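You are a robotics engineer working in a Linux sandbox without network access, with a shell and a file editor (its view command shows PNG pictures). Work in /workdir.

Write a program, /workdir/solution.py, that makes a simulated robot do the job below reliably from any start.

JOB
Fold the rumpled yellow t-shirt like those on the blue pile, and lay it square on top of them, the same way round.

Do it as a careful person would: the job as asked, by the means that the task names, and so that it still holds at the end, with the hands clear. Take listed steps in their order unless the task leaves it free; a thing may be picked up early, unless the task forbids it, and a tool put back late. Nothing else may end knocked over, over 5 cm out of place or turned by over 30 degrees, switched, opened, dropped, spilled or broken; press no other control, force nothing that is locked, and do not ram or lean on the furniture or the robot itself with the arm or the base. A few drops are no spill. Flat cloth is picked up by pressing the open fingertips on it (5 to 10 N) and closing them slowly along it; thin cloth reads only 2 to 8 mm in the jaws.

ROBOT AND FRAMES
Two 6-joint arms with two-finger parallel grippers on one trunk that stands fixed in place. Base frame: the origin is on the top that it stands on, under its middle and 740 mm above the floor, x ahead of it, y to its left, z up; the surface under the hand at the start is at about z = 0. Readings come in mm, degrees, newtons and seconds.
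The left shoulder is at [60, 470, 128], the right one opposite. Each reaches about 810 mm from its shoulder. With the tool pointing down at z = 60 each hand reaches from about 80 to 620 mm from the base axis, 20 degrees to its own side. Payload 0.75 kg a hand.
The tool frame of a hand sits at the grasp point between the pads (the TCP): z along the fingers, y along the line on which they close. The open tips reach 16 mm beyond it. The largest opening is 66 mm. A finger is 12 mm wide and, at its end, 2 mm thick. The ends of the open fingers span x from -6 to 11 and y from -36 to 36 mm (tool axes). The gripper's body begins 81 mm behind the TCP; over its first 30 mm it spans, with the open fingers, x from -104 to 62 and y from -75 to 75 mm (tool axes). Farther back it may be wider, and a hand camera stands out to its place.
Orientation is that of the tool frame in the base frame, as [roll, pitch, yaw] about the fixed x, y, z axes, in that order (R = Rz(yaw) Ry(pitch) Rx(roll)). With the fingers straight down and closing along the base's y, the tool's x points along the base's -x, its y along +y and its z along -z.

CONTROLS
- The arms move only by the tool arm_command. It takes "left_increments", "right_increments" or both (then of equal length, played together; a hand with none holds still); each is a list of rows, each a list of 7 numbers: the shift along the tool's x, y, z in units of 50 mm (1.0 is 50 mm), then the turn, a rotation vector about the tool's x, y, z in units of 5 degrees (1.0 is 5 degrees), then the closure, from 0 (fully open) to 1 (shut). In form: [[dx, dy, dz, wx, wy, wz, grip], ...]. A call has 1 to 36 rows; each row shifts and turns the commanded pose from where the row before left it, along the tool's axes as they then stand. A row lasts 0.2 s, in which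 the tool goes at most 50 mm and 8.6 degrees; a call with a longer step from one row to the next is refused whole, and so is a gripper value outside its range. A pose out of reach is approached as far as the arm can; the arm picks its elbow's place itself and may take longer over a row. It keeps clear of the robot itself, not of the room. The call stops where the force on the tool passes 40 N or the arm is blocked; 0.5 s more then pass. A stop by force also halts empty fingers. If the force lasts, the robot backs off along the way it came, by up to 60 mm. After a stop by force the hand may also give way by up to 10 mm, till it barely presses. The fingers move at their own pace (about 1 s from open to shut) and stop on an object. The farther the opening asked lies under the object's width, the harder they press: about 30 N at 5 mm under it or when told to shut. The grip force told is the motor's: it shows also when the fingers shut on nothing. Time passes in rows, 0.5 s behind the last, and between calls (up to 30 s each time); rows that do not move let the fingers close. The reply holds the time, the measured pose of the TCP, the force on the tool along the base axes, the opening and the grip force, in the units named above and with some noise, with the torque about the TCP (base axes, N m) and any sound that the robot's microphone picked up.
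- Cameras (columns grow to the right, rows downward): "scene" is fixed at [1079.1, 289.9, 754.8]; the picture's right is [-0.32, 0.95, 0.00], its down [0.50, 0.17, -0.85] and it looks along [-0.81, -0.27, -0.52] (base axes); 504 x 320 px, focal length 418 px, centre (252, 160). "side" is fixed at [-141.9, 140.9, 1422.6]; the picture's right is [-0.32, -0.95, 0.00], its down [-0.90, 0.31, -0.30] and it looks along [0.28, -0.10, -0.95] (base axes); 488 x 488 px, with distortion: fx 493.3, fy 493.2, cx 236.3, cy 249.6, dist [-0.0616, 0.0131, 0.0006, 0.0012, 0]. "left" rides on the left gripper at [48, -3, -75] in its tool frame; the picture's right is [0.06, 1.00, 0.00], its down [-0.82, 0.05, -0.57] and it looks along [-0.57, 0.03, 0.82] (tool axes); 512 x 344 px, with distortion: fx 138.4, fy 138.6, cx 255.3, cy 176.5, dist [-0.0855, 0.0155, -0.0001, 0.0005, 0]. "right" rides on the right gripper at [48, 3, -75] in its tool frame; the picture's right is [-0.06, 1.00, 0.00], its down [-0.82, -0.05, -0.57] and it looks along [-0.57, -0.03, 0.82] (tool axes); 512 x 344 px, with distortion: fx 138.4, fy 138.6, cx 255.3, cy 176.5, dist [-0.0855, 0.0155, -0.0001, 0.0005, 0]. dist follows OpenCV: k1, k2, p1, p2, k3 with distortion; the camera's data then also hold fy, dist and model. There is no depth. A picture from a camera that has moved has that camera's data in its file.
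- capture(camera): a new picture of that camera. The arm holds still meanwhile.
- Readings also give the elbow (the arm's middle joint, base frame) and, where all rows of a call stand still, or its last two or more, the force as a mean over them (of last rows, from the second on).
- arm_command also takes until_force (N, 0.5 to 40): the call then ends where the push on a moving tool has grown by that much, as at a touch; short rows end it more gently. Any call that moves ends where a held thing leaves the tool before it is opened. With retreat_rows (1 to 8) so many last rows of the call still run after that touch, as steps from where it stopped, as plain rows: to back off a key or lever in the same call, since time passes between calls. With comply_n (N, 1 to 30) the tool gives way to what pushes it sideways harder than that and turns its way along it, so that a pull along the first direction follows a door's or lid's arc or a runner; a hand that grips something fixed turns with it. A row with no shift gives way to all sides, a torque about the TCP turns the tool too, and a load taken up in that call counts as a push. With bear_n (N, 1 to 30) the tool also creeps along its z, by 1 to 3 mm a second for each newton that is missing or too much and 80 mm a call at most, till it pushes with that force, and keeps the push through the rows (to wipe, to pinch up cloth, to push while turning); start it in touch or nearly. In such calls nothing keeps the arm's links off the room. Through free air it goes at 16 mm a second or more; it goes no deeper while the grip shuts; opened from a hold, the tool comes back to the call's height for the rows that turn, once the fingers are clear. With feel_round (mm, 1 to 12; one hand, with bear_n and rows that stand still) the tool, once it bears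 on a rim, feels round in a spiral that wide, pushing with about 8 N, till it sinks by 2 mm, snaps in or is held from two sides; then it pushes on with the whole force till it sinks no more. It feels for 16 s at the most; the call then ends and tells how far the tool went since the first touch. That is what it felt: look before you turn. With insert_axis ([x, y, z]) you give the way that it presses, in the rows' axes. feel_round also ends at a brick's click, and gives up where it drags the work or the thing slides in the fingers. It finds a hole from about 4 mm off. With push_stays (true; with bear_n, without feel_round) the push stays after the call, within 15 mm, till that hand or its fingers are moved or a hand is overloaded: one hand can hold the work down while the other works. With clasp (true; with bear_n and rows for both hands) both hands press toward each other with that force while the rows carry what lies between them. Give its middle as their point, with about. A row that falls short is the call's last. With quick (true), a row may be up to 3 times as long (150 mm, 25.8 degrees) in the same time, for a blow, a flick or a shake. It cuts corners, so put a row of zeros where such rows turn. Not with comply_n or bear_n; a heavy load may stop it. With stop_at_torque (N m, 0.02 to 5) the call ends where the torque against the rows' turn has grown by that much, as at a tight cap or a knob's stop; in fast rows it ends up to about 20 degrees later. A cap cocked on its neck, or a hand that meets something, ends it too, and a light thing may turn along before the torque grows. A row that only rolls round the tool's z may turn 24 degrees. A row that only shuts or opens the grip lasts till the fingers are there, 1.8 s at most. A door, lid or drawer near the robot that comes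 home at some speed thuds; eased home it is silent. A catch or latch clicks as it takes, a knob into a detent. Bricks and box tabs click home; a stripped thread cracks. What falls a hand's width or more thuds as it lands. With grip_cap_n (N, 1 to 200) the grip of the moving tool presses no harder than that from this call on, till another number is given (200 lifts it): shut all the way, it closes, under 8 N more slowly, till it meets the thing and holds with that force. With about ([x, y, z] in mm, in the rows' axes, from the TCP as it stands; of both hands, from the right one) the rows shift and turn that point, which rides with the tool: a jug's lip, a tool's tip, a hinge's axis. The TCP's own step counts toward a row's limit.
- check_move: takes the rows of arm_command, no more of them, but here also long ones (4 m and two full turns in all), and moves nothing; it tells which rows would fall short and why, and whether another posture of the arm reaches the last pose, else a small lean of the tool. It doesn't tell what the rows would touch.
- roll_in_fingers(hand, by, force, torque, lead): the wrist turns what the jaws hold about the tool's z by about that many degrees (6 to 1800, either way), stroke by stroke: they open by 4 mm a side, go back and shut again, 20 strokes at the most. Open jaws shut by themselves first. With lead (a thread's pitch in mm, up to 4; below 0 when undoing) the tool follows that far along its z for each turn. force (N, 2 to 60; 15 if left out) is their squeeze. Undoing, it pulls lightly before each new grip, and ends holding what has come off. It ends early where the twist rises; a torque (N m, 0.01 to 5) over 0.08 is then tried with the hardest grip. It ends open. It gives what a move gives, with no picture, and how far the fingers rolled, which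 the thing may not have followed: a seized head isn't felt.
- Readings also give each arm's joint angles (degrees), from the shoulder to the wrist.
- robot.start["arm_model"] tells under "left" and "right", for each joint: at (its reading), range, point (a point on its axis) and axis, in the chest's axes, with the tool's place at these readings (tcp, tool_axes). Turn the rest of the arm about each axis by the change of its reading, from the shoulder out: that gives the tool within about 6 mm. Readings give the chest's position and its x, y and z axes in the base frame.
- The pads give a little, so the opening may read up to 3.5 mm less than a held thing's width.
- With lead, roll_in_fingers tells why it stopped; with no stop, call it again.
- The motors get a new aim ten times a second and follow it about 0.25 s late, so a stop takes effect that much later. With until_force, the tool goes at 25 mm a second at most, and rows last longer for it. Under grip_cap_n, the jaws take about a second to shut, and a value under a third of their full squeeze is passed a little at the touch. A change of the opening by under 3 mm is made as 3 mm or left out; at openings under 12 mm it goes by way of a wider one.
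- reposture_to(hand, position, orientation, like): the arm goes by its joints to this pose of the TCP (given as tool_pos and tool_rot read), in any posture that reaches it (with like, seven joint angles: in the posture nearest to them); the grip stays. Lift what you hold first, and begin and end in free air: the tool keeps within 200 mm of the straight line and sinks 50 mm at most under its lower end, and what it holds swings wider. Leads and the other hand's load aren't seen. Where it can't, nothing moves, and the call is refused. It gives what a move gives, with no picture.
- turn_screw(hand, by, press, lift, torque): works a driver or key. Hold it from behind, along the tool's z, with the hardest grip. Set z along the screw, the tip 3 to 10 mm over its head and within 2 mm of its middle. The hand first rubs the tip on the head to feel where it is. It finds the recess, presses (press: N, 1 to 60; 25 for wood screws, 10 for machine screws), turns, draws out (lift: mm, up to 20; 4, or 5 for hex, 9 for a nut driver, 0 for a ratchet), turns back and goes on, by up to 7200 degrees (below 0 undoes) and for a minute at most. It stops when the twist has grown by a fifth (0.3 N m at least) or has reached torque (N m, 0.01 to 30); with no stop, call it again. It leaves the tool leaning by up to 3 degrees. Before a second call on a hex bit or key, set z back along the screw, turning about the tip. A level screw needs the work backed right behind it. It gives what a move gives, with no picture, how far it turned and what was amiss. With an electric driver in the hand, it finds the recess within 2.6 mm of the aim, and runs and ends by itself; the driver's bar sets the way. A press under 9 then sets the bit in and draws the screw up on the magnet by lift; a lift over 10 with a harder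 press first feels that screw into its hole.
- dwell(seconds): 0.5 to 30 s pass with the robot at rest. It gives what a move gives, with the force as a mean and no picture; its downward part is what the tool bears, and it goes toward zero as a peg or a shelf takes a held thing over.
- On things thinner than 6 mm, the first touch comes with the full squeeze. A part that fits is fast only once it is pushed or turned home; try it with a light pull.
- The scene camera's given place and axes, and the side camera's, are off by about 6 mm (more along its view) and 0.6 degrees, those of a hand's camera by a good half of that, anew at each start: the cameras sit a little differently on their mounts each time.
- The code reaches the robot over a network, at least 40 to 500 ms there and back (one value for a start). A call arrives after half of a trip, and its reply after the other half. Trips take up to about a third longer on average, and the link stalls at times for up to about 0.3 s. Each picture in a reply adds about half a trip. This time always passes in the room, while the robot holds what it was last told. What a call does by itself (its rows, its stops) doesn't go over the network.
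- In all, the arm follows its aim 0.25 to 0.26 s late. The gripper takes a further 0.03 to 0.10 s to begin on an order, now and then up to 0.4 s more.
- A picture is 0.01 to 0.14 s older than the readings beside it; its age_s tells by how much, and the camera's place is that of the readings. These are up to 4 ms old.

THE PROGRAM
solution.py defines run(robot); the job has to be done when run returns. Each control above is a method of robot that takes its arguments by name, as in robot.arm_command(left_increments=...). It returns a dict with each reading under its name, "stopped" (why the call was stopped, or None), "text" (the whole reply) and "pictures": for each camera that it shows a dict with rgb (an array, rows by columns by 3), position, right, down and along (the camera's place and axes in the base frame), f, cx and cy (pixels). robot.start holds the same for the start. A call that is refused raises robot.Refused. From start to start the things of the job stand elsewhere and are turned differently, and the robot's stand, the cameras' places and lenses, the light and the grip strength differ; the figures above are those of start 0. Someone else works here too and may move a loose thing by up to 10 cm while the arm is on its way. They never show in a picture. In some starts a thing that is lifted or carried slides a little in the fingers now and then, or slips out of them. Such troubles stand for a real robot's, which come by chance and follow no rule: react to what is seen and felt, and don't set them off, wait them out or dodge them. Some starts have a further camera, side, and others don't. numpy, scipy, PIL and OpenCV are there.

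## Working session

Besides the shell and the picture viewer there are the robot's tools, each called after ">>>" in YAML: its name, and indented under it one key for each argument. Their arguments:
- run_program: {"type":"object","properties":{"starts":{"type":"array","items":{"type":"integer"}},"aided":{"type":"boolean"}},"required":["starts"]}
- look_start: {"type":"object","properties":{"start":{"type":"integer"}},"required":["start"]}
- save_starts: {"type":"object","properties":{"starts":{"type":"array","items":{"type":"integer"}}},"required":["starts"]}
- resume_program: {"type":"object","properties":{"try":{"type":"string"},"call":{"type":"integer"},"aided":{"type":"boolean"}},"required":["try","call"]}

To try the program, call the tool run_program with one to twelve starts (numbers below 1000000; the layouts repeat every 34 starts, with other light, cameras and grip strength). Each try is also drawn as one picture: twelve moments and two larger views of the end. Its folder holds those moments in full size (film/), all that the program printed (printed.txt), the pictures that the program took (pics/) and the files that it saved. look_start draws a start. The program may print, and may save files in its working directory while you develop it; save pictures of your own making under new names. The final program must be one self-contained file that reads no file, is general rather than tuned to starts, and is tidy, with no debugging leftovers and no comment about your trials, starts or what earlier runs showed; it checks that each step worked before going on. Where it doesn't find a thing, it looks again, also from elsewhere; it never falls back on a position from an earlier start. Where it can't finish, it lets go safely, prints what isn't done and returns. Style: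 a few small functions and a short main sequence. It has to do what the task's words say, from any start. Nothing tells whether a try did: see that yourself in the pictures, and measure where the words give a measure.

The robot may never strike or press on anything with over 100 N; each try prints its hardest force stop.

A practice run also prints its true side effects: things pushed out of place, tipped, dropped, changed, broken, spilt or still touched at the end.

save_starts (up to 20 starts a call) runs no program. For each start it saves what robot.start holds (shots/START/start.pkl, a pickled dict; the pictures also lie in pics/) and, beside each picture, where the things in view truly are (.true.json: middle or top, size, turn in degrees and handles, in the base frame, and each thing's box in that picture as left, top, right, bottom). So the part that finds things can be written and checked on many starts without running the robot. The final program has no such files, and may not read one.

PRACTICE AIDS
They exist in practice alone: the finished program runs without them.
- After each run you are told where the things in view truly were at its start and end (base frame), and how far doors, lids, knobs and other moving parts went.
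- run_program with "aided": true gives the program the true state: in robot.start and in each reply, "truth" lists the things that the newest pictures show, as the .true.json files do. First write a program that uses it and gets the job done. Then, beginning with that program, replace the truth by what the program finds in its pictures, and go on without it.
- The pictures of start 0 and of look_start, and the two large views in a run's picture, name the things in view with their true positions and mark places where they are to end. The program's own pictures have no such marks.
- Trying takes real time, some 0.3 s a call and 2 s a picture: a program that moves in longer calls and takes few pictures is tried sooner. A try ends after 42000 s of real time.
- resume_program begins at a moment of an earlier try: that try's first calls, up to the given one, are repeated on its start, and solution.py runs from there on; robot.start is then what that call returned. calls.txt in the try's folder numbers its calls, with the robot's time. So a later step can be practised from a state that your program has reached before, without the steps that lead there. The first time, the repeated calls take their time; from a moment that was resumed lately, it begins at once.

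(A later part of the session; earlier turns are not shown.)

View /workdir/view/a.png

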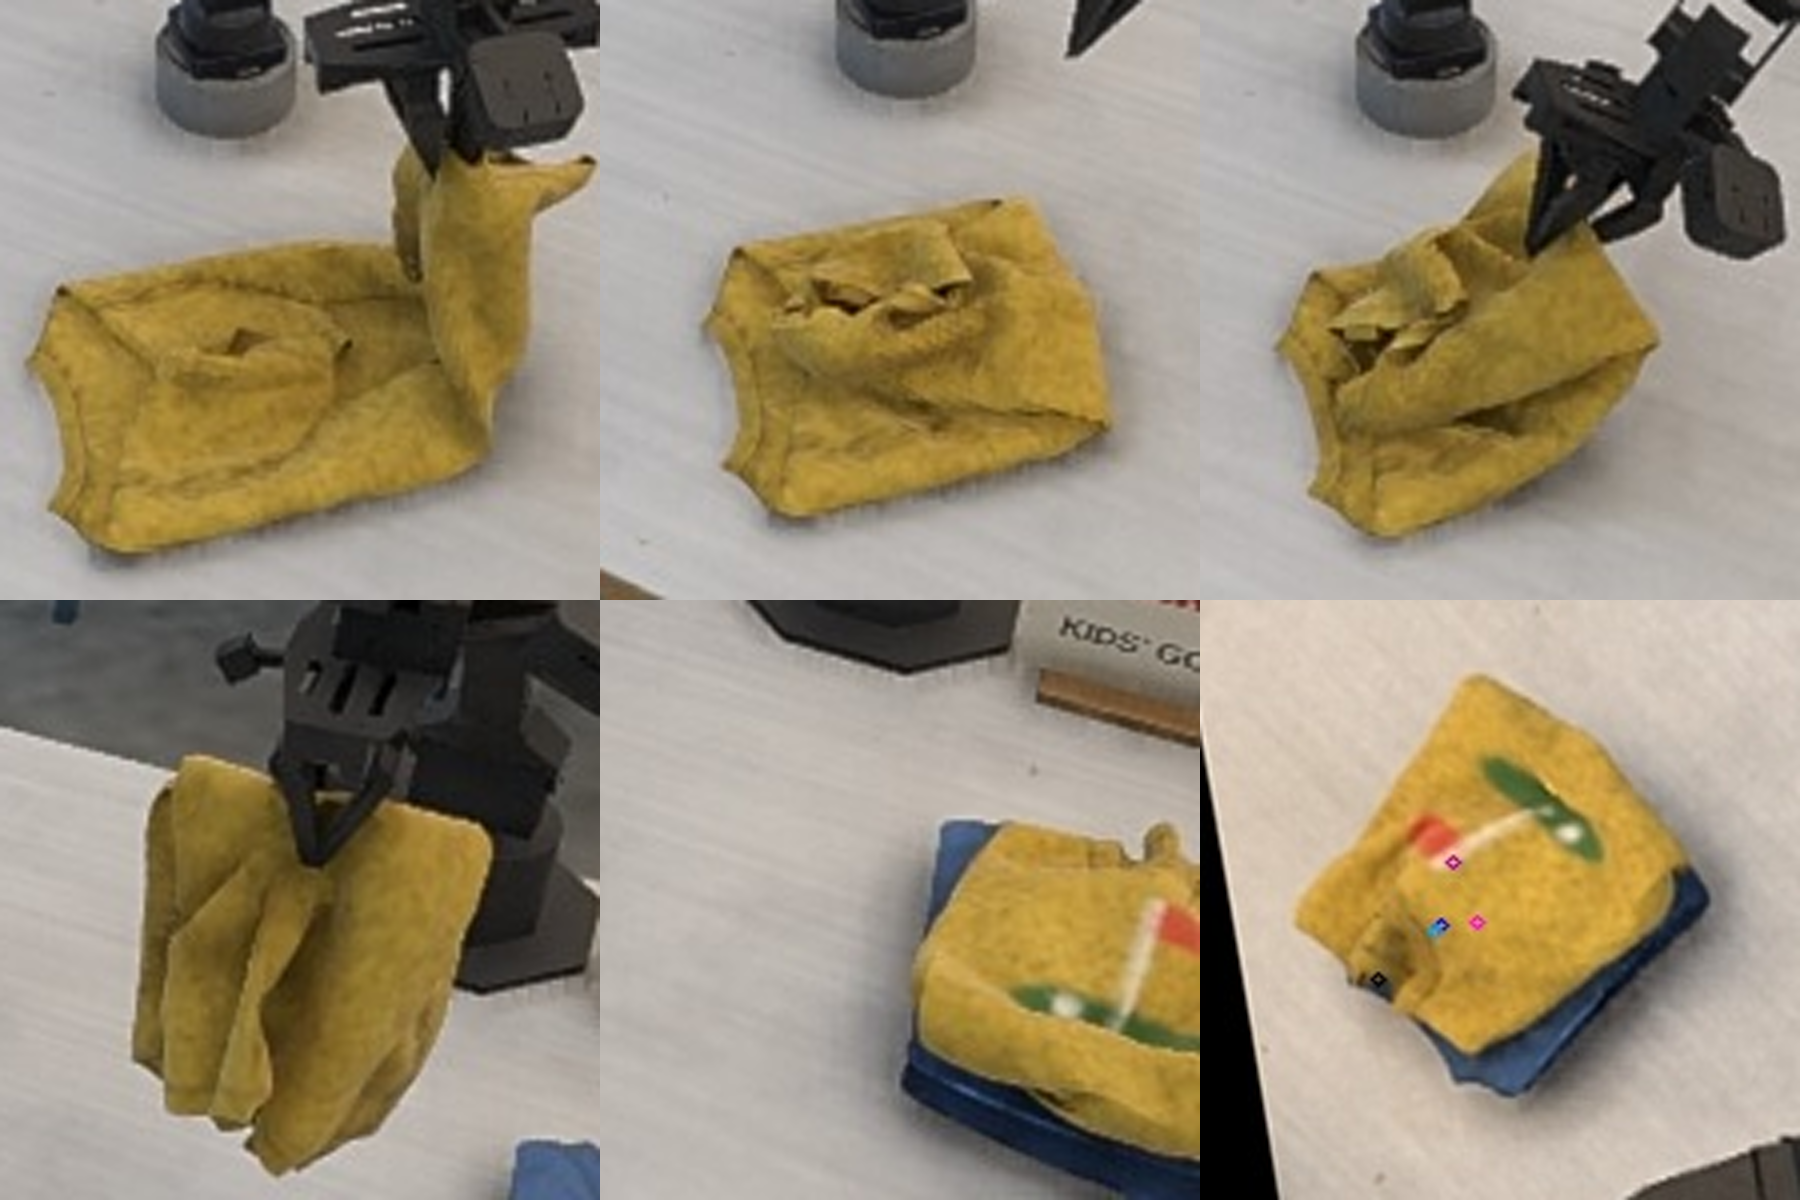

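```bash
cd /workdir; ls dev tools runs | head -100; cat dev/base.py
```

```text
dev:
base.py
exp1.py
exp2.py
exp3.py
exp4.py
exp5.py
exp6.py
exp7.py
log.py

runs:
003_start6
004_start0
004_start12
004_start14
004_start3
004_start6
004_start8
006_start1
006_start10
006_start11
006_start14
006_start16
006_start2
006_start4
006_start5
006_start6
006_start7
006_start8
006_start9
007_start1
007_start11
007_start13
007_start17
007_start7
008_start1
008_start111
008_start118
008_start119
008_start12
008_start36
008_start4
008_start42
008_start55
008_start73
008_start81
008_start82
009_start119
010_start119
011_start119
012_start119
013_start119
014_start119
015_start119
016_start119

tools:
cam.py
dm.py
e1.py
e2.py
fake.py
mont.py
rm.py
import cv2
import numpy as np
from scipy import ndimage
from scipy.spatial.transform import Rotation

cv2.setNumThreads(1)
HANDS = ("left", "right")
OTHER = {"left": "right", "right": "left"}
SIDE = {"left": 1, "right": -1}
SHOULDER = {h: np.array([60.0, 470.0 * SIDE[h], 128.0]) for h in HANDS}
UPPER_ARM, FOREARM, HAND = 306.0, 300.0, 200.0
DOWN = Rotation.from_euler("y", 180, degrees=True)
OPENING = 66.0
TIP = 16.0


def unit(v):
    v = np.asarray(v, float)
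    return v / (np.linalg.norm(v) + 1e-9)


def heading(v):
    return np.degrees(np.arctan2(v[1], v[0]))


def direction(angle):
    return np.array([np.cos(np.radians(angle)), np.sin(np.radians(angle))])


def wrap(angle, period=360):
    return (angle + period / 2) % period - period / 2


def azimuth(hand, p):
    return heading(np.asarray(p[:2]) - SHOULDER[hand][:2])


def radius(hand, p):
    return np.linalg.norm(np.asarray(p)[..., :2] - SHOULDER[hand][:2], axis=-1)


def reachable(hand, p, axis):
    """Whether the TCP gets to p with the fingers along axis (one or many)."""
    wrist = p - HAND * axis - SHOULDER[hand]
    span = np.linalg.norm(wrist, axis=-1)
    flat = np.linalg.norm(wrist[..., :2], axis=-1)
    bend = np.arccos(np.clip((span ** 2 + FOREARM ** 2 - UPPER_ARM ** 2) / (2 * span * FOREARM), -1, 1))
    rise = np.arctan2(wrist[..., 2], flat) - bend
    outward = (axis[..., :2] * wrist[..., :2]).sum(-1) / flat
    fold = np.degrees(np.arccos(np.clip(np.cos(rise) * outward + np.sin(rise) * axis[..., 2], -1, 1)))
    return (span < 588) & (fold < 116)


def attitude(hand, pose):
    """Tool orientation for pose = (x, y, z, yaw, pitch, roll), leaning outward as far as reach needs."""
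    turn = Rotation.from_euler("ZYX", [pose[3], -pose[4], pose[5]], degrees=True) * DOWN
    hinge = np.append(direction(azimuth(hand, pose) - 90), 0)
    leans = Rotation.from_rotvec(np.arange(0, 125, 0.5)[:, None] * hinge, degrees=True)
    good = reachable(hand, np.asarray(pose[:3]), leans.apply(turn.apply([0, 0, 1])))
    if not good.any():
        raise ValueError("out of reach: %s %s" % (hand, np.round(pose)))
    return leans[int(good.argmax())] * turn


def at(xy, z, yaw, pitch=0.0, roll=0.0, gap=0.0):
    return np.array([xy[0], xy[1], z, yaw, pitch, roll, gap], float)


class Arms:
    """Drives both hands through waypoints (x, y, z, yaw, pitch, roll, gap)."""

    def __init__(self, robot):
        self.robot, self.reading = robot, robot.start
        self.aim, self.way = {}, {}
        for hand in HANDS:
            self.resync(hand)

    def measured(self, hand):
        return (np.array(self.reading[hand + "_tool_pos"], float),
                Rotation.from_euler("xyz", self.reading[hand + "_tool_rot"], degrees=True))

    def gap(self, hand):
        return self.reading[hand + "_gripper_width"]

    def resync(self, hand):
        p, turn = self.aim[hand] = self.measured(hand)
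        yaw, pitch, roll = (turn * DOWN.inv()).as_euler("ZYX", degrees=True)
        gap = self.way[hand][6] if hand in self.way else (self.gap(hand) if self.gap(hand) > 14 else 0)
        self.way[hand] = at(p, p[2], yaw, -pitch, roll, gap)

    def track(self, steps, speed, spin):
        """Rows of poses for the hands that move, as long as the robot allows."""
        hands = [h for h in HANDS if any(h in s for s in steps)]
        way, last, rows = dict(self.way), dict(self.aim), []
        for step in steps:
            goal = {h: np.asarray(step.get(h, way[h]), float) for h in hands}
            pace = step.get("speed", speed) * 0.2
            size = max(max(np.linalg.norm((goal[h] - way[h])[:3]), 5 * np.abs(goal[h] - way[h])[3:6].max()) for h in hands)
            shares = np.linspace(0, 1, int(size / 25) + 2)
            cost, before = [0.0], last
            for share in shares[1:]:
                now = {h: self.place(h, way[h] + share * (goal[h] - way[h])) for h in hands}
                cost.append(cost[-1] + 1e-6 + max(max(np.linalg.norm(now[h][0] - before[h][0]) / pace,
                            np.degrees((before[h][1].inv() * now[h][1]).magnitude()) / spin) for h in hands))
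                before = now
            count = max(int(np.ceil(cost[-1])), step.get("rows", 1))
            for share in np.interp(np.arange(1, count + 1) / count * cost[-1], cost, shares):
                between = {h: way[h] + share * (goal[h] - way[h]) for h in hands}
                last = {h: self.place(h, between[h]) for h in hands}
                rows.append((between, last))
            way.update(goal)
        return hands, rows

    @staticmethod
    def place(hand, way):
        return way[:3].copy(), attitude(hand, way)

    def move(self, *steps, speed=230, **options):
        """Plays the steps ({hand: waypoint}); False if the robot stopped on the way."""
        quick = 3 if options.get("quick") else 1
        hands, rows = self.track(steps, speed, 7.5 * quick)
        increments = {h: [] for h in hands}
        aim = dict(self.aim)
        for way, poses in rows:
            spins = {h: (aim[h][1].inv() * poses[h][1]).as_rotvec(degrees=True) for h in hands}
            shifts = {h: poses[h][0] - aim[h][0] for h in hands}
            parts = int(max(max(np.linalg.norm(spins[h]) / 8.5, np.linalg.norm(shifts[h]) / 49.5) for h in hands) / quick) + 1
            for h in hands:
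                for k in range(parts):
                    frame = aim[h][1] * Rotation.from_rotvec(spins[h] * k / parts, degrees=True)
                    row = np.r_[frame.inv().apply(shifts[h]) / 50 / parts, spins[h] / 5 / parts,
                                np.clip(1 - way[h][6] / OPENING, 0, 1)]
                    increments[h].append(row.tolist())
            aim.update(poses)
        for first in range(0, len(increments[hands[0]]), 36):
            chunk = {h + "_increments": increments[h][first:first + 36] for h in hands}
            self.reading = self.robot.arm_command(**chunk, **options)
            log_reading(self.reading, aim, hands)
            if self.reading["stopped"]:
                for h in hands:
                    self.way[h][6] = OPENING * (1 - chunk[h + "_increments"][0][6])
                    self.resync(h)
                return False
        self.aim = aim
        self.way.update(rows[-1][0])
        for h in hands:
            error = self.measured(h)[0] - aim[h][0]
            if "bear_n" in options:
                self.aim[h] = (aim[h][0] + [0, 0, error[2] - 4], aim[h][1])
            elif np.linalg.norm(error) > 35:
                self.resync(h)
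            else:
                self.aim[h] = (aim[h][0] + 0.6 * error, aim[h][1])
        return True

    def shifted(self, hand, dx=0.0, dy=0.0, dz=0.0, gap=None):
        way = self.way[hand] + [dx, dy, dz, 0, 0, 0, 0]
        way[6] = way[6] if gap is None else gap
        return way

    def picture(self, camera):
        return self.robot.capture(camera=camera)["pictures"][camera]


CELL = 2.0
X_TOP, Y_LEFT = 800.0, 700.0
GRID = np.dstack(np.meshgrid(np.arange(X_TOP, -250, -CELL), np.arange(Y_LEFT, -700, -CELL), indexing="ij")).astype(np.float32)


def to_cell(xy):
    xy = np.asarray(xy, float)
    return np.stack([(Y_LEFT - xy[..., 1]) / CELL, (X_TOP - xy[..., 0]) / CELL], -1)


def to_base(cell):
    cell = np.asarray(cell, float)
    return np.stack([X_TOP - cell[..., 1] * CELL, Y_LEFT - cell[..., 0] * CELL], -1)


def project(picture, points):
    """Pixels of base-frame points; far outside the picture for those that it can't show."""
    rays = (points - np.float32(picture["position"])) @ np.float32([picture["right"], picture["down"], picture["along"]]).T
    depth = np.maximum(rays[..., 2], 1e-3)
    x, y = np.clip(rays[..., 0] / depth, -9, 9), np.clip(rays[..., 1] / depth, -9, 9)
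    k1, k2, p1, p2, k3 = np.float32(picture.get("dist", np.zeros(5)))
    r2 = x * x + y * y
    gain = np.where(r2 < 6, 1 + r2 * (k1 + r2 * (k2 + r2 * k3)), 9)
    u = picture["cx"] + picture["f"] * (x * gain + 2 * p1 * x * y + p2 * (r2 + 2 * x * x))
    v = picture["cy"] + picture.get("fy", picture["f"]) * (y * gain + 2 * p2 * x * y + p1 * (r2 + 2 * y * y))
    return u.astype(np.float32), v.astype(np.float32)


def from_above(picture, z=3.0):
    """The picture laid on the plane at height z, and its pixels per cell (0 where unseen)."""
    u, v = project(picture, np.dstack([GRID, np.full(GRID.shape[:2], z, np.float32)]))
    rgb = picture["rgb"]
    top = cv2.remap(np.ascontiguousarray(rgb), u, v, cv2.INTER_CUBIC)
    (ur, uc), (vr, vc) = np.gradient(u), np.gradient(v)
    inside = (u > 1) & (u < rgb.shape[1] - 2) & (v > 1) & (v < rgb.shape[0] - 2)
    return top, np.abs(ur * vc - uc * vr) * ndimage.binary_erosion(inside, iterations=2)


def view_pose(hand, target, height=400.0, gap=OPENING):
    """A pose from which the hand's camera has the target in the middle of its free view."""
    yaw = azimuth(hand, target)
    for pitch in range(0, 60, 3):
        xy = np.asarray(target) - direction(yaw) * (height * np.tan(np.radians(pitch + 3)) - 42)
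        axis = np.append(direction(yaw) * np.sin(np.radians(pitch)), -np.cos(np.radians(pitch)))
        if reachable(hand, np.append(xy, height), axis) and radius(hand, xy) < 330 + max(0, 400 - height):
            break
    return at(xy, height, yaw, pitch, gap=gap)


def cloth_share(top):
    """0 on the table, 1 on the yellow shirt or its print."""
    r, g, b = np.moveaxis(top.astype(np.float32) + 4, 2, 0)
    return np.clip((1 - b / np.maximum(r, g) - 0.2) / 0.45, 0, 1) * (np.maximum(r, g) > 35)


def largest(mask):
    labels, count = ndimage.label(mask)
    return labels == 1 + np.bincount(labels.ravel(), minlength=2)[1:].argmax()


def outline(mask):
    contours = cv2.findContours(mask.astype(np.uint8), cv2.RETR_EXTERNAL, cv2.CHAIN_APPROX_NONE)[0]
    return to_base(max(contours, key=len)[:, 0])
```

```bash
cd /workdir; cat dev/log.py; echo -----; cat dev/exp3.py; echo -----; cat dev/exp7.py
```

```text
import os as _os, time as _time, json as _json, traceback as _tb
_T0 = _time.time()
_LOG = open("log.txt", "a")
START = int(_os.getcwd().split("start")[-1].split("_")[0]) if "start" in _os.getcwd() else -1
_N = [0]
TRUTH = {}
def log(*a):
    print("[%5.0f]" % (_time.time() - _T0), *a, file=_LOG, flush=True)
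def note_truth(r):
    for x in r.get("truth", []) or []:
        if "yellow" in x["name"]: TRUTH["shirt"] = x
        if "blue" in x["name"] and x["centre"][2] > 20: TRUTH["pile"] = x
def log_reading(r, aim, hands):
    note_truth(r)
    s = "t=%.1f" % r["t"]
    for h in hands:
        s += " | %s %s e%s w%.1f F%s" % (h[0], np.round(r[h + "_tool_pos"]).astype(int).tolist(), np.round(np.array(r[h + "_tool_pos"]) - aim[h][0]).astype(int).tolist(), r[h + "_gripper_width"], np.round(r[h + "_wrist_force"]).astype(int).tolist())
    extra = [l for l in r["text"].split("\n") if not l.startswith(("t:", "left_", "right_", "chest", "left joints", "right joints", "stops so"))]
    log(s, r["stopped"] or "", [e for e in extra if e != r["stopped"]] or "")
def save(tag, rgb):
    _N[0] += 1
    cv2.imwrite("d%02d_%s.jpg" % (_N[0], tag), np.ascontiguousarray(rgb[..., ::-1]), [cv2.IMWRITE_JPEG_QUALITY, 92])
def mark(img, xy, col=(255, 0, 0), r=4):
    cv2.circle(img, tuple(int(v) for v in np.round(to_cell(np.asarray(xy)[:2]))), r, col, 1, cv2.LINE_AA)
def mark_truth(img):
    t = TRUTH.get("shirt")
    if t:
        for p, c in zip(t["own_corners"] + [t["neck"]], [(0, 0, 255), (0, 160, 255), (255, 0, 255), (160, 0, 160), (0, 0, 0)]):
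            mark(img, p, c, 2)
        log("truth", t["own_corners"], t["neck"], t.get("lies_open"), t.get("top_z"))
-----

def look(arms, hands, tag):
    best = None
    for h in hands:
        r = arms.robot.capture(camera=h); note_truth(r)
        top, w = from_above(r["pictures"][h])
        w = w * ndimage.binary_erosion(top.max(2) > 60, iterations=3) + 1e-6 * (w > 0)
        if best is None: best, weight = top, w
        else:
            best = np.where((w > weight)[..., None], top, best); weight = np.maximum(w, weight)
    m = cloth_share(best) > 0.5
    m &= (np.hypot(GRID[..., 0] - 250, GRID[..., 1]) < 400)
    m = ndimage.binary_opening(m, iterations=2)
    m = ndimage.binary_fill_holes(largest(ndimage.binary_closing(m, iterations=3)))
    img = np.ascontiguousarray(best).copy(); mark_truth(img)
    return m, img

def side(arms, tag, z=3.):
    r = arms.robot.capture(camera="side"); note_truth(r)
    img = from_above(r["pictures"]["side"], z)[0].copy(); mark_truth(img); save(tag, img)
    return img

def inset(mask, p, depth=22):
    pts = GRID[mask]
    near = pts[np.linalg.norm(pts - p, axis=1) < 50]
    return p + unit(near.mean(0) - p) * depth

def pinch(arms, goals, gap=50, press=5):
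    W = {}
    for h, (p, yaw) in goals.items():
        az = azimuth(h, p)
        yaw = az if yaw is None or radius(h, p) > 590 else az + wrap(yaw - az, 180)
        W[h] = lambda z, g, p=p, yaw=yaw: at(p, z, yaw, gap=g)
    for k in range(2):
        arms.move({h: W[h](110 if k == 0 else 60, gap) for h in W}, {h: W[h](35, gap) for h in W}, {**{h: W[h](16, gap) for h in W}, "speed": 60})
        arms.move({**{h: W[h](16, gap) for h in W}, "rows": 2}, {**{h: W[h](16, 0) for h in W}, "rows": 2}, bear_n=press)
        log("pinched", {h: arms.gap(h) for h in goals})
        W = {h: W[h] for h in W if arms.gap(h) < 1}
        if not W: return True
    return False

def release(arms, hands, gap=40):
    arms.move({h: arms.shifted(h, gap=gap) for h in hands}, {h: arms.shifted(h, dz=40, gap=gap) for h in hands}, {h: arms.shifted(h, dz=130, gap=gap) for h in hands})

def corners():
    c = np.array(TRUTH["shirt"]["own_corners"]); return [(c[1], c[2]), (c[0], c[3])]

def assign(p, q):
    def cost(l, r): return max(radius("left", l), radius("right", r)) + 0.3 * (radius("left", l) + radius("right", r))
    return cost(p, q) < cost(q, p)

SA, SV, HA, HV = 112., 238., -212., 150.
HALF = 91.

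def side_lay(arms, H, S, xl, y0, fold, gap):
    H, S = H[:2], S[:2]
    hh, sh = ("left", "right") if assign(H, S) else ("right", "left")
    P = {hh: H, sh: S}
    line = heading(P["left"] - P["right"])
    if not pinch(arms, {h: (P[h], line) for h in HANDS}, gap): return None
    a = np.array([0., SIDE[sh]]); v = np.array([-1., 0]); c = np.array([xl + HALF, y0])
    F = {sh: c + a * SA + v * SV, hh: c + a * HA + v * HV}
    e = unit(F["left"] - F["right"]); m = np.array([-e[1], e[0]])
    turn = wrap(heading(e) - line)
    yaw = {h: arms.way[h][3] + turn for h in HANDS}
    mid = (F["left"] + F["right"]) / 2
    def P_(s, z, k=1.):
        while True:
            w = {h: at(mid + (F[h] - mid) * k - m * s, z, yaw[h]) for h in HANDS}
            if all(np.linalg.norm(w[h][:3] - SHOULDER[h]) < 745 for h in HANDS) or s < 0: return w
            s -= 10
    ok = arms.move({h: arms.shifted(h, dz=100) for h in HANDS}, P_(280, 540, 0.97), P_(480, 520), {"rows": 2})
    arms.picture("scene")
    steps = [P_(500, 450), P_(150, 165)]
    if not fold: steps += [P_(0, 28)]
    else:
        R = {sh: SV - HALF, hh: HV - HALF}
        for ang in (0, 35, 65, 90):
            k = 1 - 0.12 * np.sin(np.radians(2 * ang))
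            steps.append({h: at(F[h] - v * R[h] * (1 + k * np.sin(np.radians(ang))), TIP + max(16, R[h] * k * np.cos(np.radians(ang))), yaw[h]) for h in HANDS})
    arms.move(*steps, speed=200)
    arms.picture("scene")
    release(arms, HANDS)
    return a

def run(robot):
    try: main(robot)
    except Exception: log(_tb.format_exc()); print("crash")

def main(robot):
    arms = Arms(robot); note_truth(robot.start)
    pile = np.array(TRUTH["pile"]["centre"][:2]); pyaw = TRUTH["pile"]["yaw"]
    var = START // 34
    gap = (50, 34)[var % 2]
    home = {h: view_pose(h, [280., 0]) for h in HANDS}
    away = {h: at((230, SIDE[h] * 400), 300, -SIDE[h] * 40, gap=40) for h in HANDS}
    arms.move(home)
    m, img = look(arms, HANDS, "heap"); c = GRID[m].mean(0)
    a = "left" if c[1] > 0 else "right"; b = OTHER[a]
    yaw = azimuth(a, c)
    arms.move({a: at(c, 130, yaw, gap=66)}); m, img = look(arms, [a], "heap"); c = np.array(TRUTH["shirt"]["centre"][:2])
    arms.move({a: at(c, 130, yaw, gap=66)}, {a: at(c, 45, yaw, gap=66)}, {a: at(c, 45, yaw, gap=0)})
    for H, low in ((520, 170), (660, 330)):
        s = SIDE[a]
        top = np.array([240, -s * (30 if H < 600 else 0)]); end = top + [0, s * (H - low) * 0.95]
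        yaw = -s * 60
        arms.move({a: arms.shifted(a, dz=150)}, {a: at(top, H, yaw), b: view_pose(b, [240, 0], 300)}, {"rows": 2}, {a: at(end, low, yaw), "speed": 180})
        m, img = look(arms, [b], "tail")
        pts = GRID[m]; e = pts[(pts[:, 1] * -s).argmax()]; g = inset(m, e)
        arms.move({b: view_pose(b, g, 140)})
        m, img = look(arms, [b], "tail")
        pts = GRID[m]; e = pts[(pts[:, 1] * -s).argmax()]; g = inset(m, e); mark(img, g); save("tail", img)
        if not pinch(arms, {b: (g, None)}): return
        if H < 600:
            arms.move({a: arms.shifted(a, gap=66)}, {a: arms.shifted(a, dy=s * 40, dz=100, gap=66), b: arms.shifted(b, dz=60)})
            a, b = b, a
    y0 = -125 if pile[0] < 300 else (25 if pile[1] > 0 else 0)
    def both(x, z, half, y=y0 / 2):
        return {h: at((x, y + SIDE[h] * half), z, -SIDE[h] * 70) for h in HANDS}
    arms.move({b: arms.shifted(b, dz=100)}, both(400, 420, 220), both(480, 380, 250), both(170, 60, 250))
    release(arms, HANDS); arms.move(home)
    m, img = look(arms, HANDS, "diag"); save("diag", img); side(arms, "diagS")
    edge = outline(m)
    def hidden(p): return np.linalg.norm(edge - p[:2], axis=1).min()
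    H, S = min(corners(), key=lambda k: hidden(k[0]) + hidden(k[1]) - 0.2 * np.linalg.norm(k[0] - k[1]))
    ax = side_lay(arms, H, S, 200 if y0 > -100 else 230, y0, False, gap)
    if ax is None: return
    arms.move(home); m, img = look(arms, HANDS, "flat"); save("flat", img)
    arms.move(away); side(arms, "flatS")
    t = img.astype(float)
    up = ((t[..., 0] > 1.7 * t[..., 1]) & m).sum() > 60
    log("face up", up)
    H, S = sorted(corners(), key=lambda k: k[0][0] + k[1][0])[int(up)]
    xl = 140
    ax = side_lay(arms, H, S, xl, y0, True, gap)
    if ax is None: return
    arms.move(home); m, img = look(arms, HANDS, "f1"); save("f1", img); arms.move(away); side(arms, "f1S")
    H, S = sorted(corners(), key=lambda k: k[0][0] + k[1][0])[1]
    H, S = H[:2], S[:2]
    hh, sh = ("left", "right") if H[1] > S[1] else ("right", "left")
    P = {hh: H, sh: S}
    d = heading(S - H); d += -np.degrees(np.arctan2(SV - HV, SA - HA)) * (1 if sh == "right" else -1)
    a = direction(d); v = np.array([-a[1], a[0]]); v *= np.sign(v[0])
    log("axis", d)
    if not pinch(arms, {h: (P[h], d) for h in HANDS}, gap): return
    R = {sh: SV - HALF, hh: HV - HALF}
    steps = []
    for ang in (-65, -35, 0, 35, 65, 90):
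        k = 1 - 0.12 * abs(np.sin(np.radians(2 * ang)))
        steps.append({h: at(P[h] - v * R[h] * (1 + k * np.sin(np.radians(ang))), TIP + max(18, R[h] * k * np.cos(np.radians(ang))), arms.way[h][3]) for h in HANDS})
    arms.move(*steps, speed=170); arms.picture("scene"); release(arms, HANDS)
    arms.move(home); m, img = look(arms, HANDS, "f2"); save("f2", img); arms.move(away); side(arms, "f2S")
    hem = H - v * HV - a * 8
    hv = (var // 2) % 2
    p = hem + a * (8 if hv == 0 else 16)
    if not pinch(arms, {hh: (p, d + 90 if hv == 0 else d)}, 44 if hv == 0 else 66): return
    yaw = arms.way[hh][3]
    L = 205
    line = hem + a * 217; line = line - a * max(0, (min(100, 70 if y0 < -100 and hh == "left" else 100) - SIDE[hh] * line[1]))
    arms.move({hh: at((p + line) / 2, 150, yaw)}, {hh: at(line, L + TIP, yaw)}, {hh: at(line + a * L * 0.6, L * 0.65 + TIP, yaw)}, {hh: at(line + a * L * 0.95, 45, yaw)}, speed=170)
    arms.picture("scene"); release(arms, [hh])
    arms.move({h: view_pose(h, line + a * 100, 300) for h in HANDS}); m, img = look(arms, HANDS, "f3"); save("f3", img); arms.move(away); side(arms, "f3S")
    pts = GRID[m]; ua, uv = pts @ a, pts @ v
    p = a * (np.percentile(ua, 0.5) + 14) + v * (np.percentile(uv, 3) + np.percentile(uv, 97)) / 2
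    h = "left" if pile[1] > 0 else "right"
    cdir = direction(pyaw + 90)
    turn = wrap(heading(cdir) - heading(-a))
    if not pinch(arms, {h: (p, d + 90)}, 56): return
    yaw = arms.way[h][3]
    turn = min((turn - 360, turn, turn + 360), key=lambda t: abs(yaw + t - azimuth(h, pile)))
    log("turn", turn, yaw + turn - azimuth(h, pile))
    arms.move({h: at(p + a * 80, 150, yaw)}, {h: at(p + a * 100, 330, yaw)}, {h: at(pile + cdir * 110, 320, yaw + turn)}, {"rows": 2})
    arms.picture("scene")
    arms.move({h: at(pile + cdir * 115, 255, yaw + turn)}, {h: at(pile - cdir * 90, 75, yaw + turn)}, speed=130)
    arms.picture("scene"); release(arms, [h])
    arms.move({h: view_pose(h, pile, 300)})
    r = arms.robot.capture(camera=h); note_truth(r); img = from_above(r["pictures"][h], 50.)[0].copy(); mark_truth(img); save("end", img)
    arms.move({h: at((200, SIDE[h] * 200), 350, -SIDE[h] * 60, gap=40)}); side(arms, "endS", 50.)
    log(TRUTH["shirt"])
-----

def side(arms, tag, z=3.):
    r = arms.robot.capture(camera="side"); note_truth(r)
    img = from_above(r["pictures"]["side"], z)[0].copy(); mark_truth(img); save(tag, img)

def look(arms, h, tag, z=3.):
    r = arms.robot.capture(camera=h); note_truth(r)
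    top, w = from_above(r["pictures"][h], z)
    m = cloth_share(top) > 0.5
    m = ndimage.binary_opening(m & (w > 0) & (np.hypot(GRID[..., 0] - 300, GRID[..., 1] - 100) < 480), iterations=2)
    m = ndimage.binary_fill_holes(largest(ndimage.binary_closing(m, iterations=3)))
    img = top.copy(); mark_truth(img); save(tag, img)
    return m

def scene(arms, tag):
    save(tag, arms.picture("scene")["rgb"])

def pinch(arms, goals, gap=50, press=7):
    W = {h: (lambda z, g, p=p, yaw=azimuth(h, p) + wrap(yaw + 90 - azimuth(h, p), 180): at(p, z, yaw, gap=g)) for h, (p, yaw) in goals.items()}
    arms.move({h: W[h](110, gap) for h in W}, {h: W[h](60, gap) for h in W})
    arms.move({**{h: W[h](18, gap) for h in W}, "speed": 70})
    arms.move({**{h: W[h](18, gap) for h in W}, "rows": 2}, {**{h: W[h](18, 0) for h in W}, "rows": 1}, bear_n=press)
    log("pinched", {h: arms.gap(h) for h in goals})

def release(arms, hands, gap=40):
    arms.move({h: arms.shifted(h, gap=gap) for h in hands}, {h: arms.shifted(h, dz=40, gap=gap) for h in hands}, {h: arms.shifted(h, dz=130, gap=gap) for h in hands})

def run(robot):
    try: main(robot)
    except Exception: log(_tb.format_exc()); print("crash")

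AWAY = {h: at((230, SIDE[h] * 400), 300, -SIDE[h] * 40, gap=40) for h in HANDS}

def side_folds(arms, hem_travel, sleeve_travel, sleeve_du):
    a = unit([250 - 297, -200 - 207]); n = np.array([-a[1], a[0]]); d = heading(a)
    for s, o in ((-1, np.array([297., 207.])), (1, np.array([286., 208.]))):
        def B(u, v): return o + a * u + n * v
        P = {"left": B(18, s * 149), "right": B(316, s * (234 if s < 0 else 238))}
        Q = {"left": P["left"] - n * s * hem_travel + a * 4, "right": P["right"] - n * s * sleeve_travel + a * sleeve_du}
        pinch(arms, {h: (P[h], d + 90) for h in HANDS}, 36)
        F = {h: (P[h] + Q[h]) / 2 for h in HANDS}
        steps = []
        for ang in (-60, -30, 0, 30, 60, 90):
            k = 1 - 0.10 * abs(np.sin(np.radians(2 * ang)))
            steps.append({h: at(F[h] + (F[h] - P[h]) * k * np.sin(np.radians(ang)), TIP + max(16, np.linalg.norm(F[h] - P[h]) * k * 0.85 * np.cos(np.radians(ang))), arms.way[h][3]) for h in HANDS})
        arms.move(*steps, speed=200); release(arms, HANDS, 36)
    arms.move(AWAY); side(arms, "strip")
    neck = np.array(TRUTH["shirt"]["neck"][:2]); c = np.array(TRUTH["shirt"]["own_corners"])[:2, :2].mean(0)
    a = unit(neck - c); return neck - a * 406, a, np.array([-a[1], a[0]])

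def scoop(arms, h, edge, a, tilt):
    yaw = azimuth(h, edge) + wrap(heading(a) + 90 - azimuth(h, edge), 180); roll = -tilt * np.sign(direction(yaw - 90) @ a)
    def tip_at(uu, z, gap):
        t = np.radians(tilt); half = gap / 2 + 2
        return at(edge + a * (uu - 16 * np.sin(t) + half * np.cos(t)), z + 16 * np.cos(t) + half * np.sin(t), yaw, roll=roll, gap=gap)
    arms.move({h: tip_at(-18, 70, 66)}, {h: tip_at(-18, 35, 66)}); arms.move({h: tip_at(-18, -3, 66), "speed": 80})
    if tilt < 20:
        w = arms.way[h].copy(); w2 = w.copy(); w2[6] = 0
        arms.move({h: w, "rows": 2}, {h: w2, "rows": 1}, bear_n=10)
    else:
        arms.move({h: tip_at(25, -3, 66), "speed": 50}, {h: tip_at(50, -1, 0), "rows": 6}, {"rows": 2})
    log("spine", arms.gap(h)); return yaw, roll

def main(robot):
    arms = Arms(robot); note_truth(robot.start)
    pile, cdir = np.array([441., 344]), direction(136)
    o, a, n = side_folds(arms, 146, 250, -6); d = heading(a)
    def B(u, v): return o + a * u + n * v
    h = "left"
    pinch(arms, {h: (B(14, 0), d)}, 54, 10)
    yaw = arms.way[h][3]
    arms.move({h: at(B(50, 0), 80, yaw)}, {h: at(B(115, 0), 145, yaw)}, {h: at(B(180, 0), 170, yaw)}, speed=200); scene(arms, "hem")
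    arms.move({h: at(B(250, 0), 140, yaw)}, {h: at(B(315, 0), 85, yaw)}, {h: at(B(340, 0), 55, yaw)}, speed=200)
    release(arms, [h], 54)
    arms.move({h: view_pose(h, B(280, 0), 220)}); m = look(arms, h, "packet", 15.); scene(arms, "packet")
    pts = GRID[m] - o; u, v = pts @ a, pts @ n
    u0 = np.percentile(u, 1); near = u < u0 + 60; v0 = (np.percentile(v[near], 2) + np.percentile(v[near], 98)) / 2
    log("packet u", u0, u.max(), "v", v.min(), v.max(), v0)
    yaw, roll = scoop(arms, h, B(u0, v0), a, 50); scene(arms, "spine")
    p = arms.way[h][:2].copy(); turn = wrap(heading(cdir) - heading(-a))
    arms.move({h: at(p, 120, yaw, roll=roll * 0.7)}, speed=150); scene(arms, "low")
    arms.move({h: at(p + a * 20, 200, yaw, roll=roll * 0.3)}, speed=150); scene(arms, "semi")
    arms.move({h: at(p + a * 20, 300, yaw)}, speed=150); scene(arms, "hang")
    arms.move({h: at((350, 130), 320, yaw + turn)}, speed=150); scene(arms, "hang"); side(arms, "hang")
    arms.move({h: at(pile + cdir * 150, 320, yaw + turn)}, speed=150)
    arms.move({h: at(pile + cdir * 150, 262, yaw + turn)}, {h: at(pile + cdir * 60, 220, yaw + turn)}, {h: at(pile - cdir * 25, 155, yaw + turn)}, {h: at(pile - cdir * 90, 80, yaw + turn)}, speed=130)
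    arms.move({h: arms.shifted(h, gap=50)}, {h: arms.shifted(h, *(-cdir * 10), 30, gap=50)}, {h: arms.shifted(h, *(-cdir * 10), 130, gap=50)})
    arms.move({h: at((150, -50), 300, -80, gap=40)}); scene(arms, "end"); side(arms, "end", 60.)
    log(TRUTH["shirt"], _time.strftime("%T"))
```

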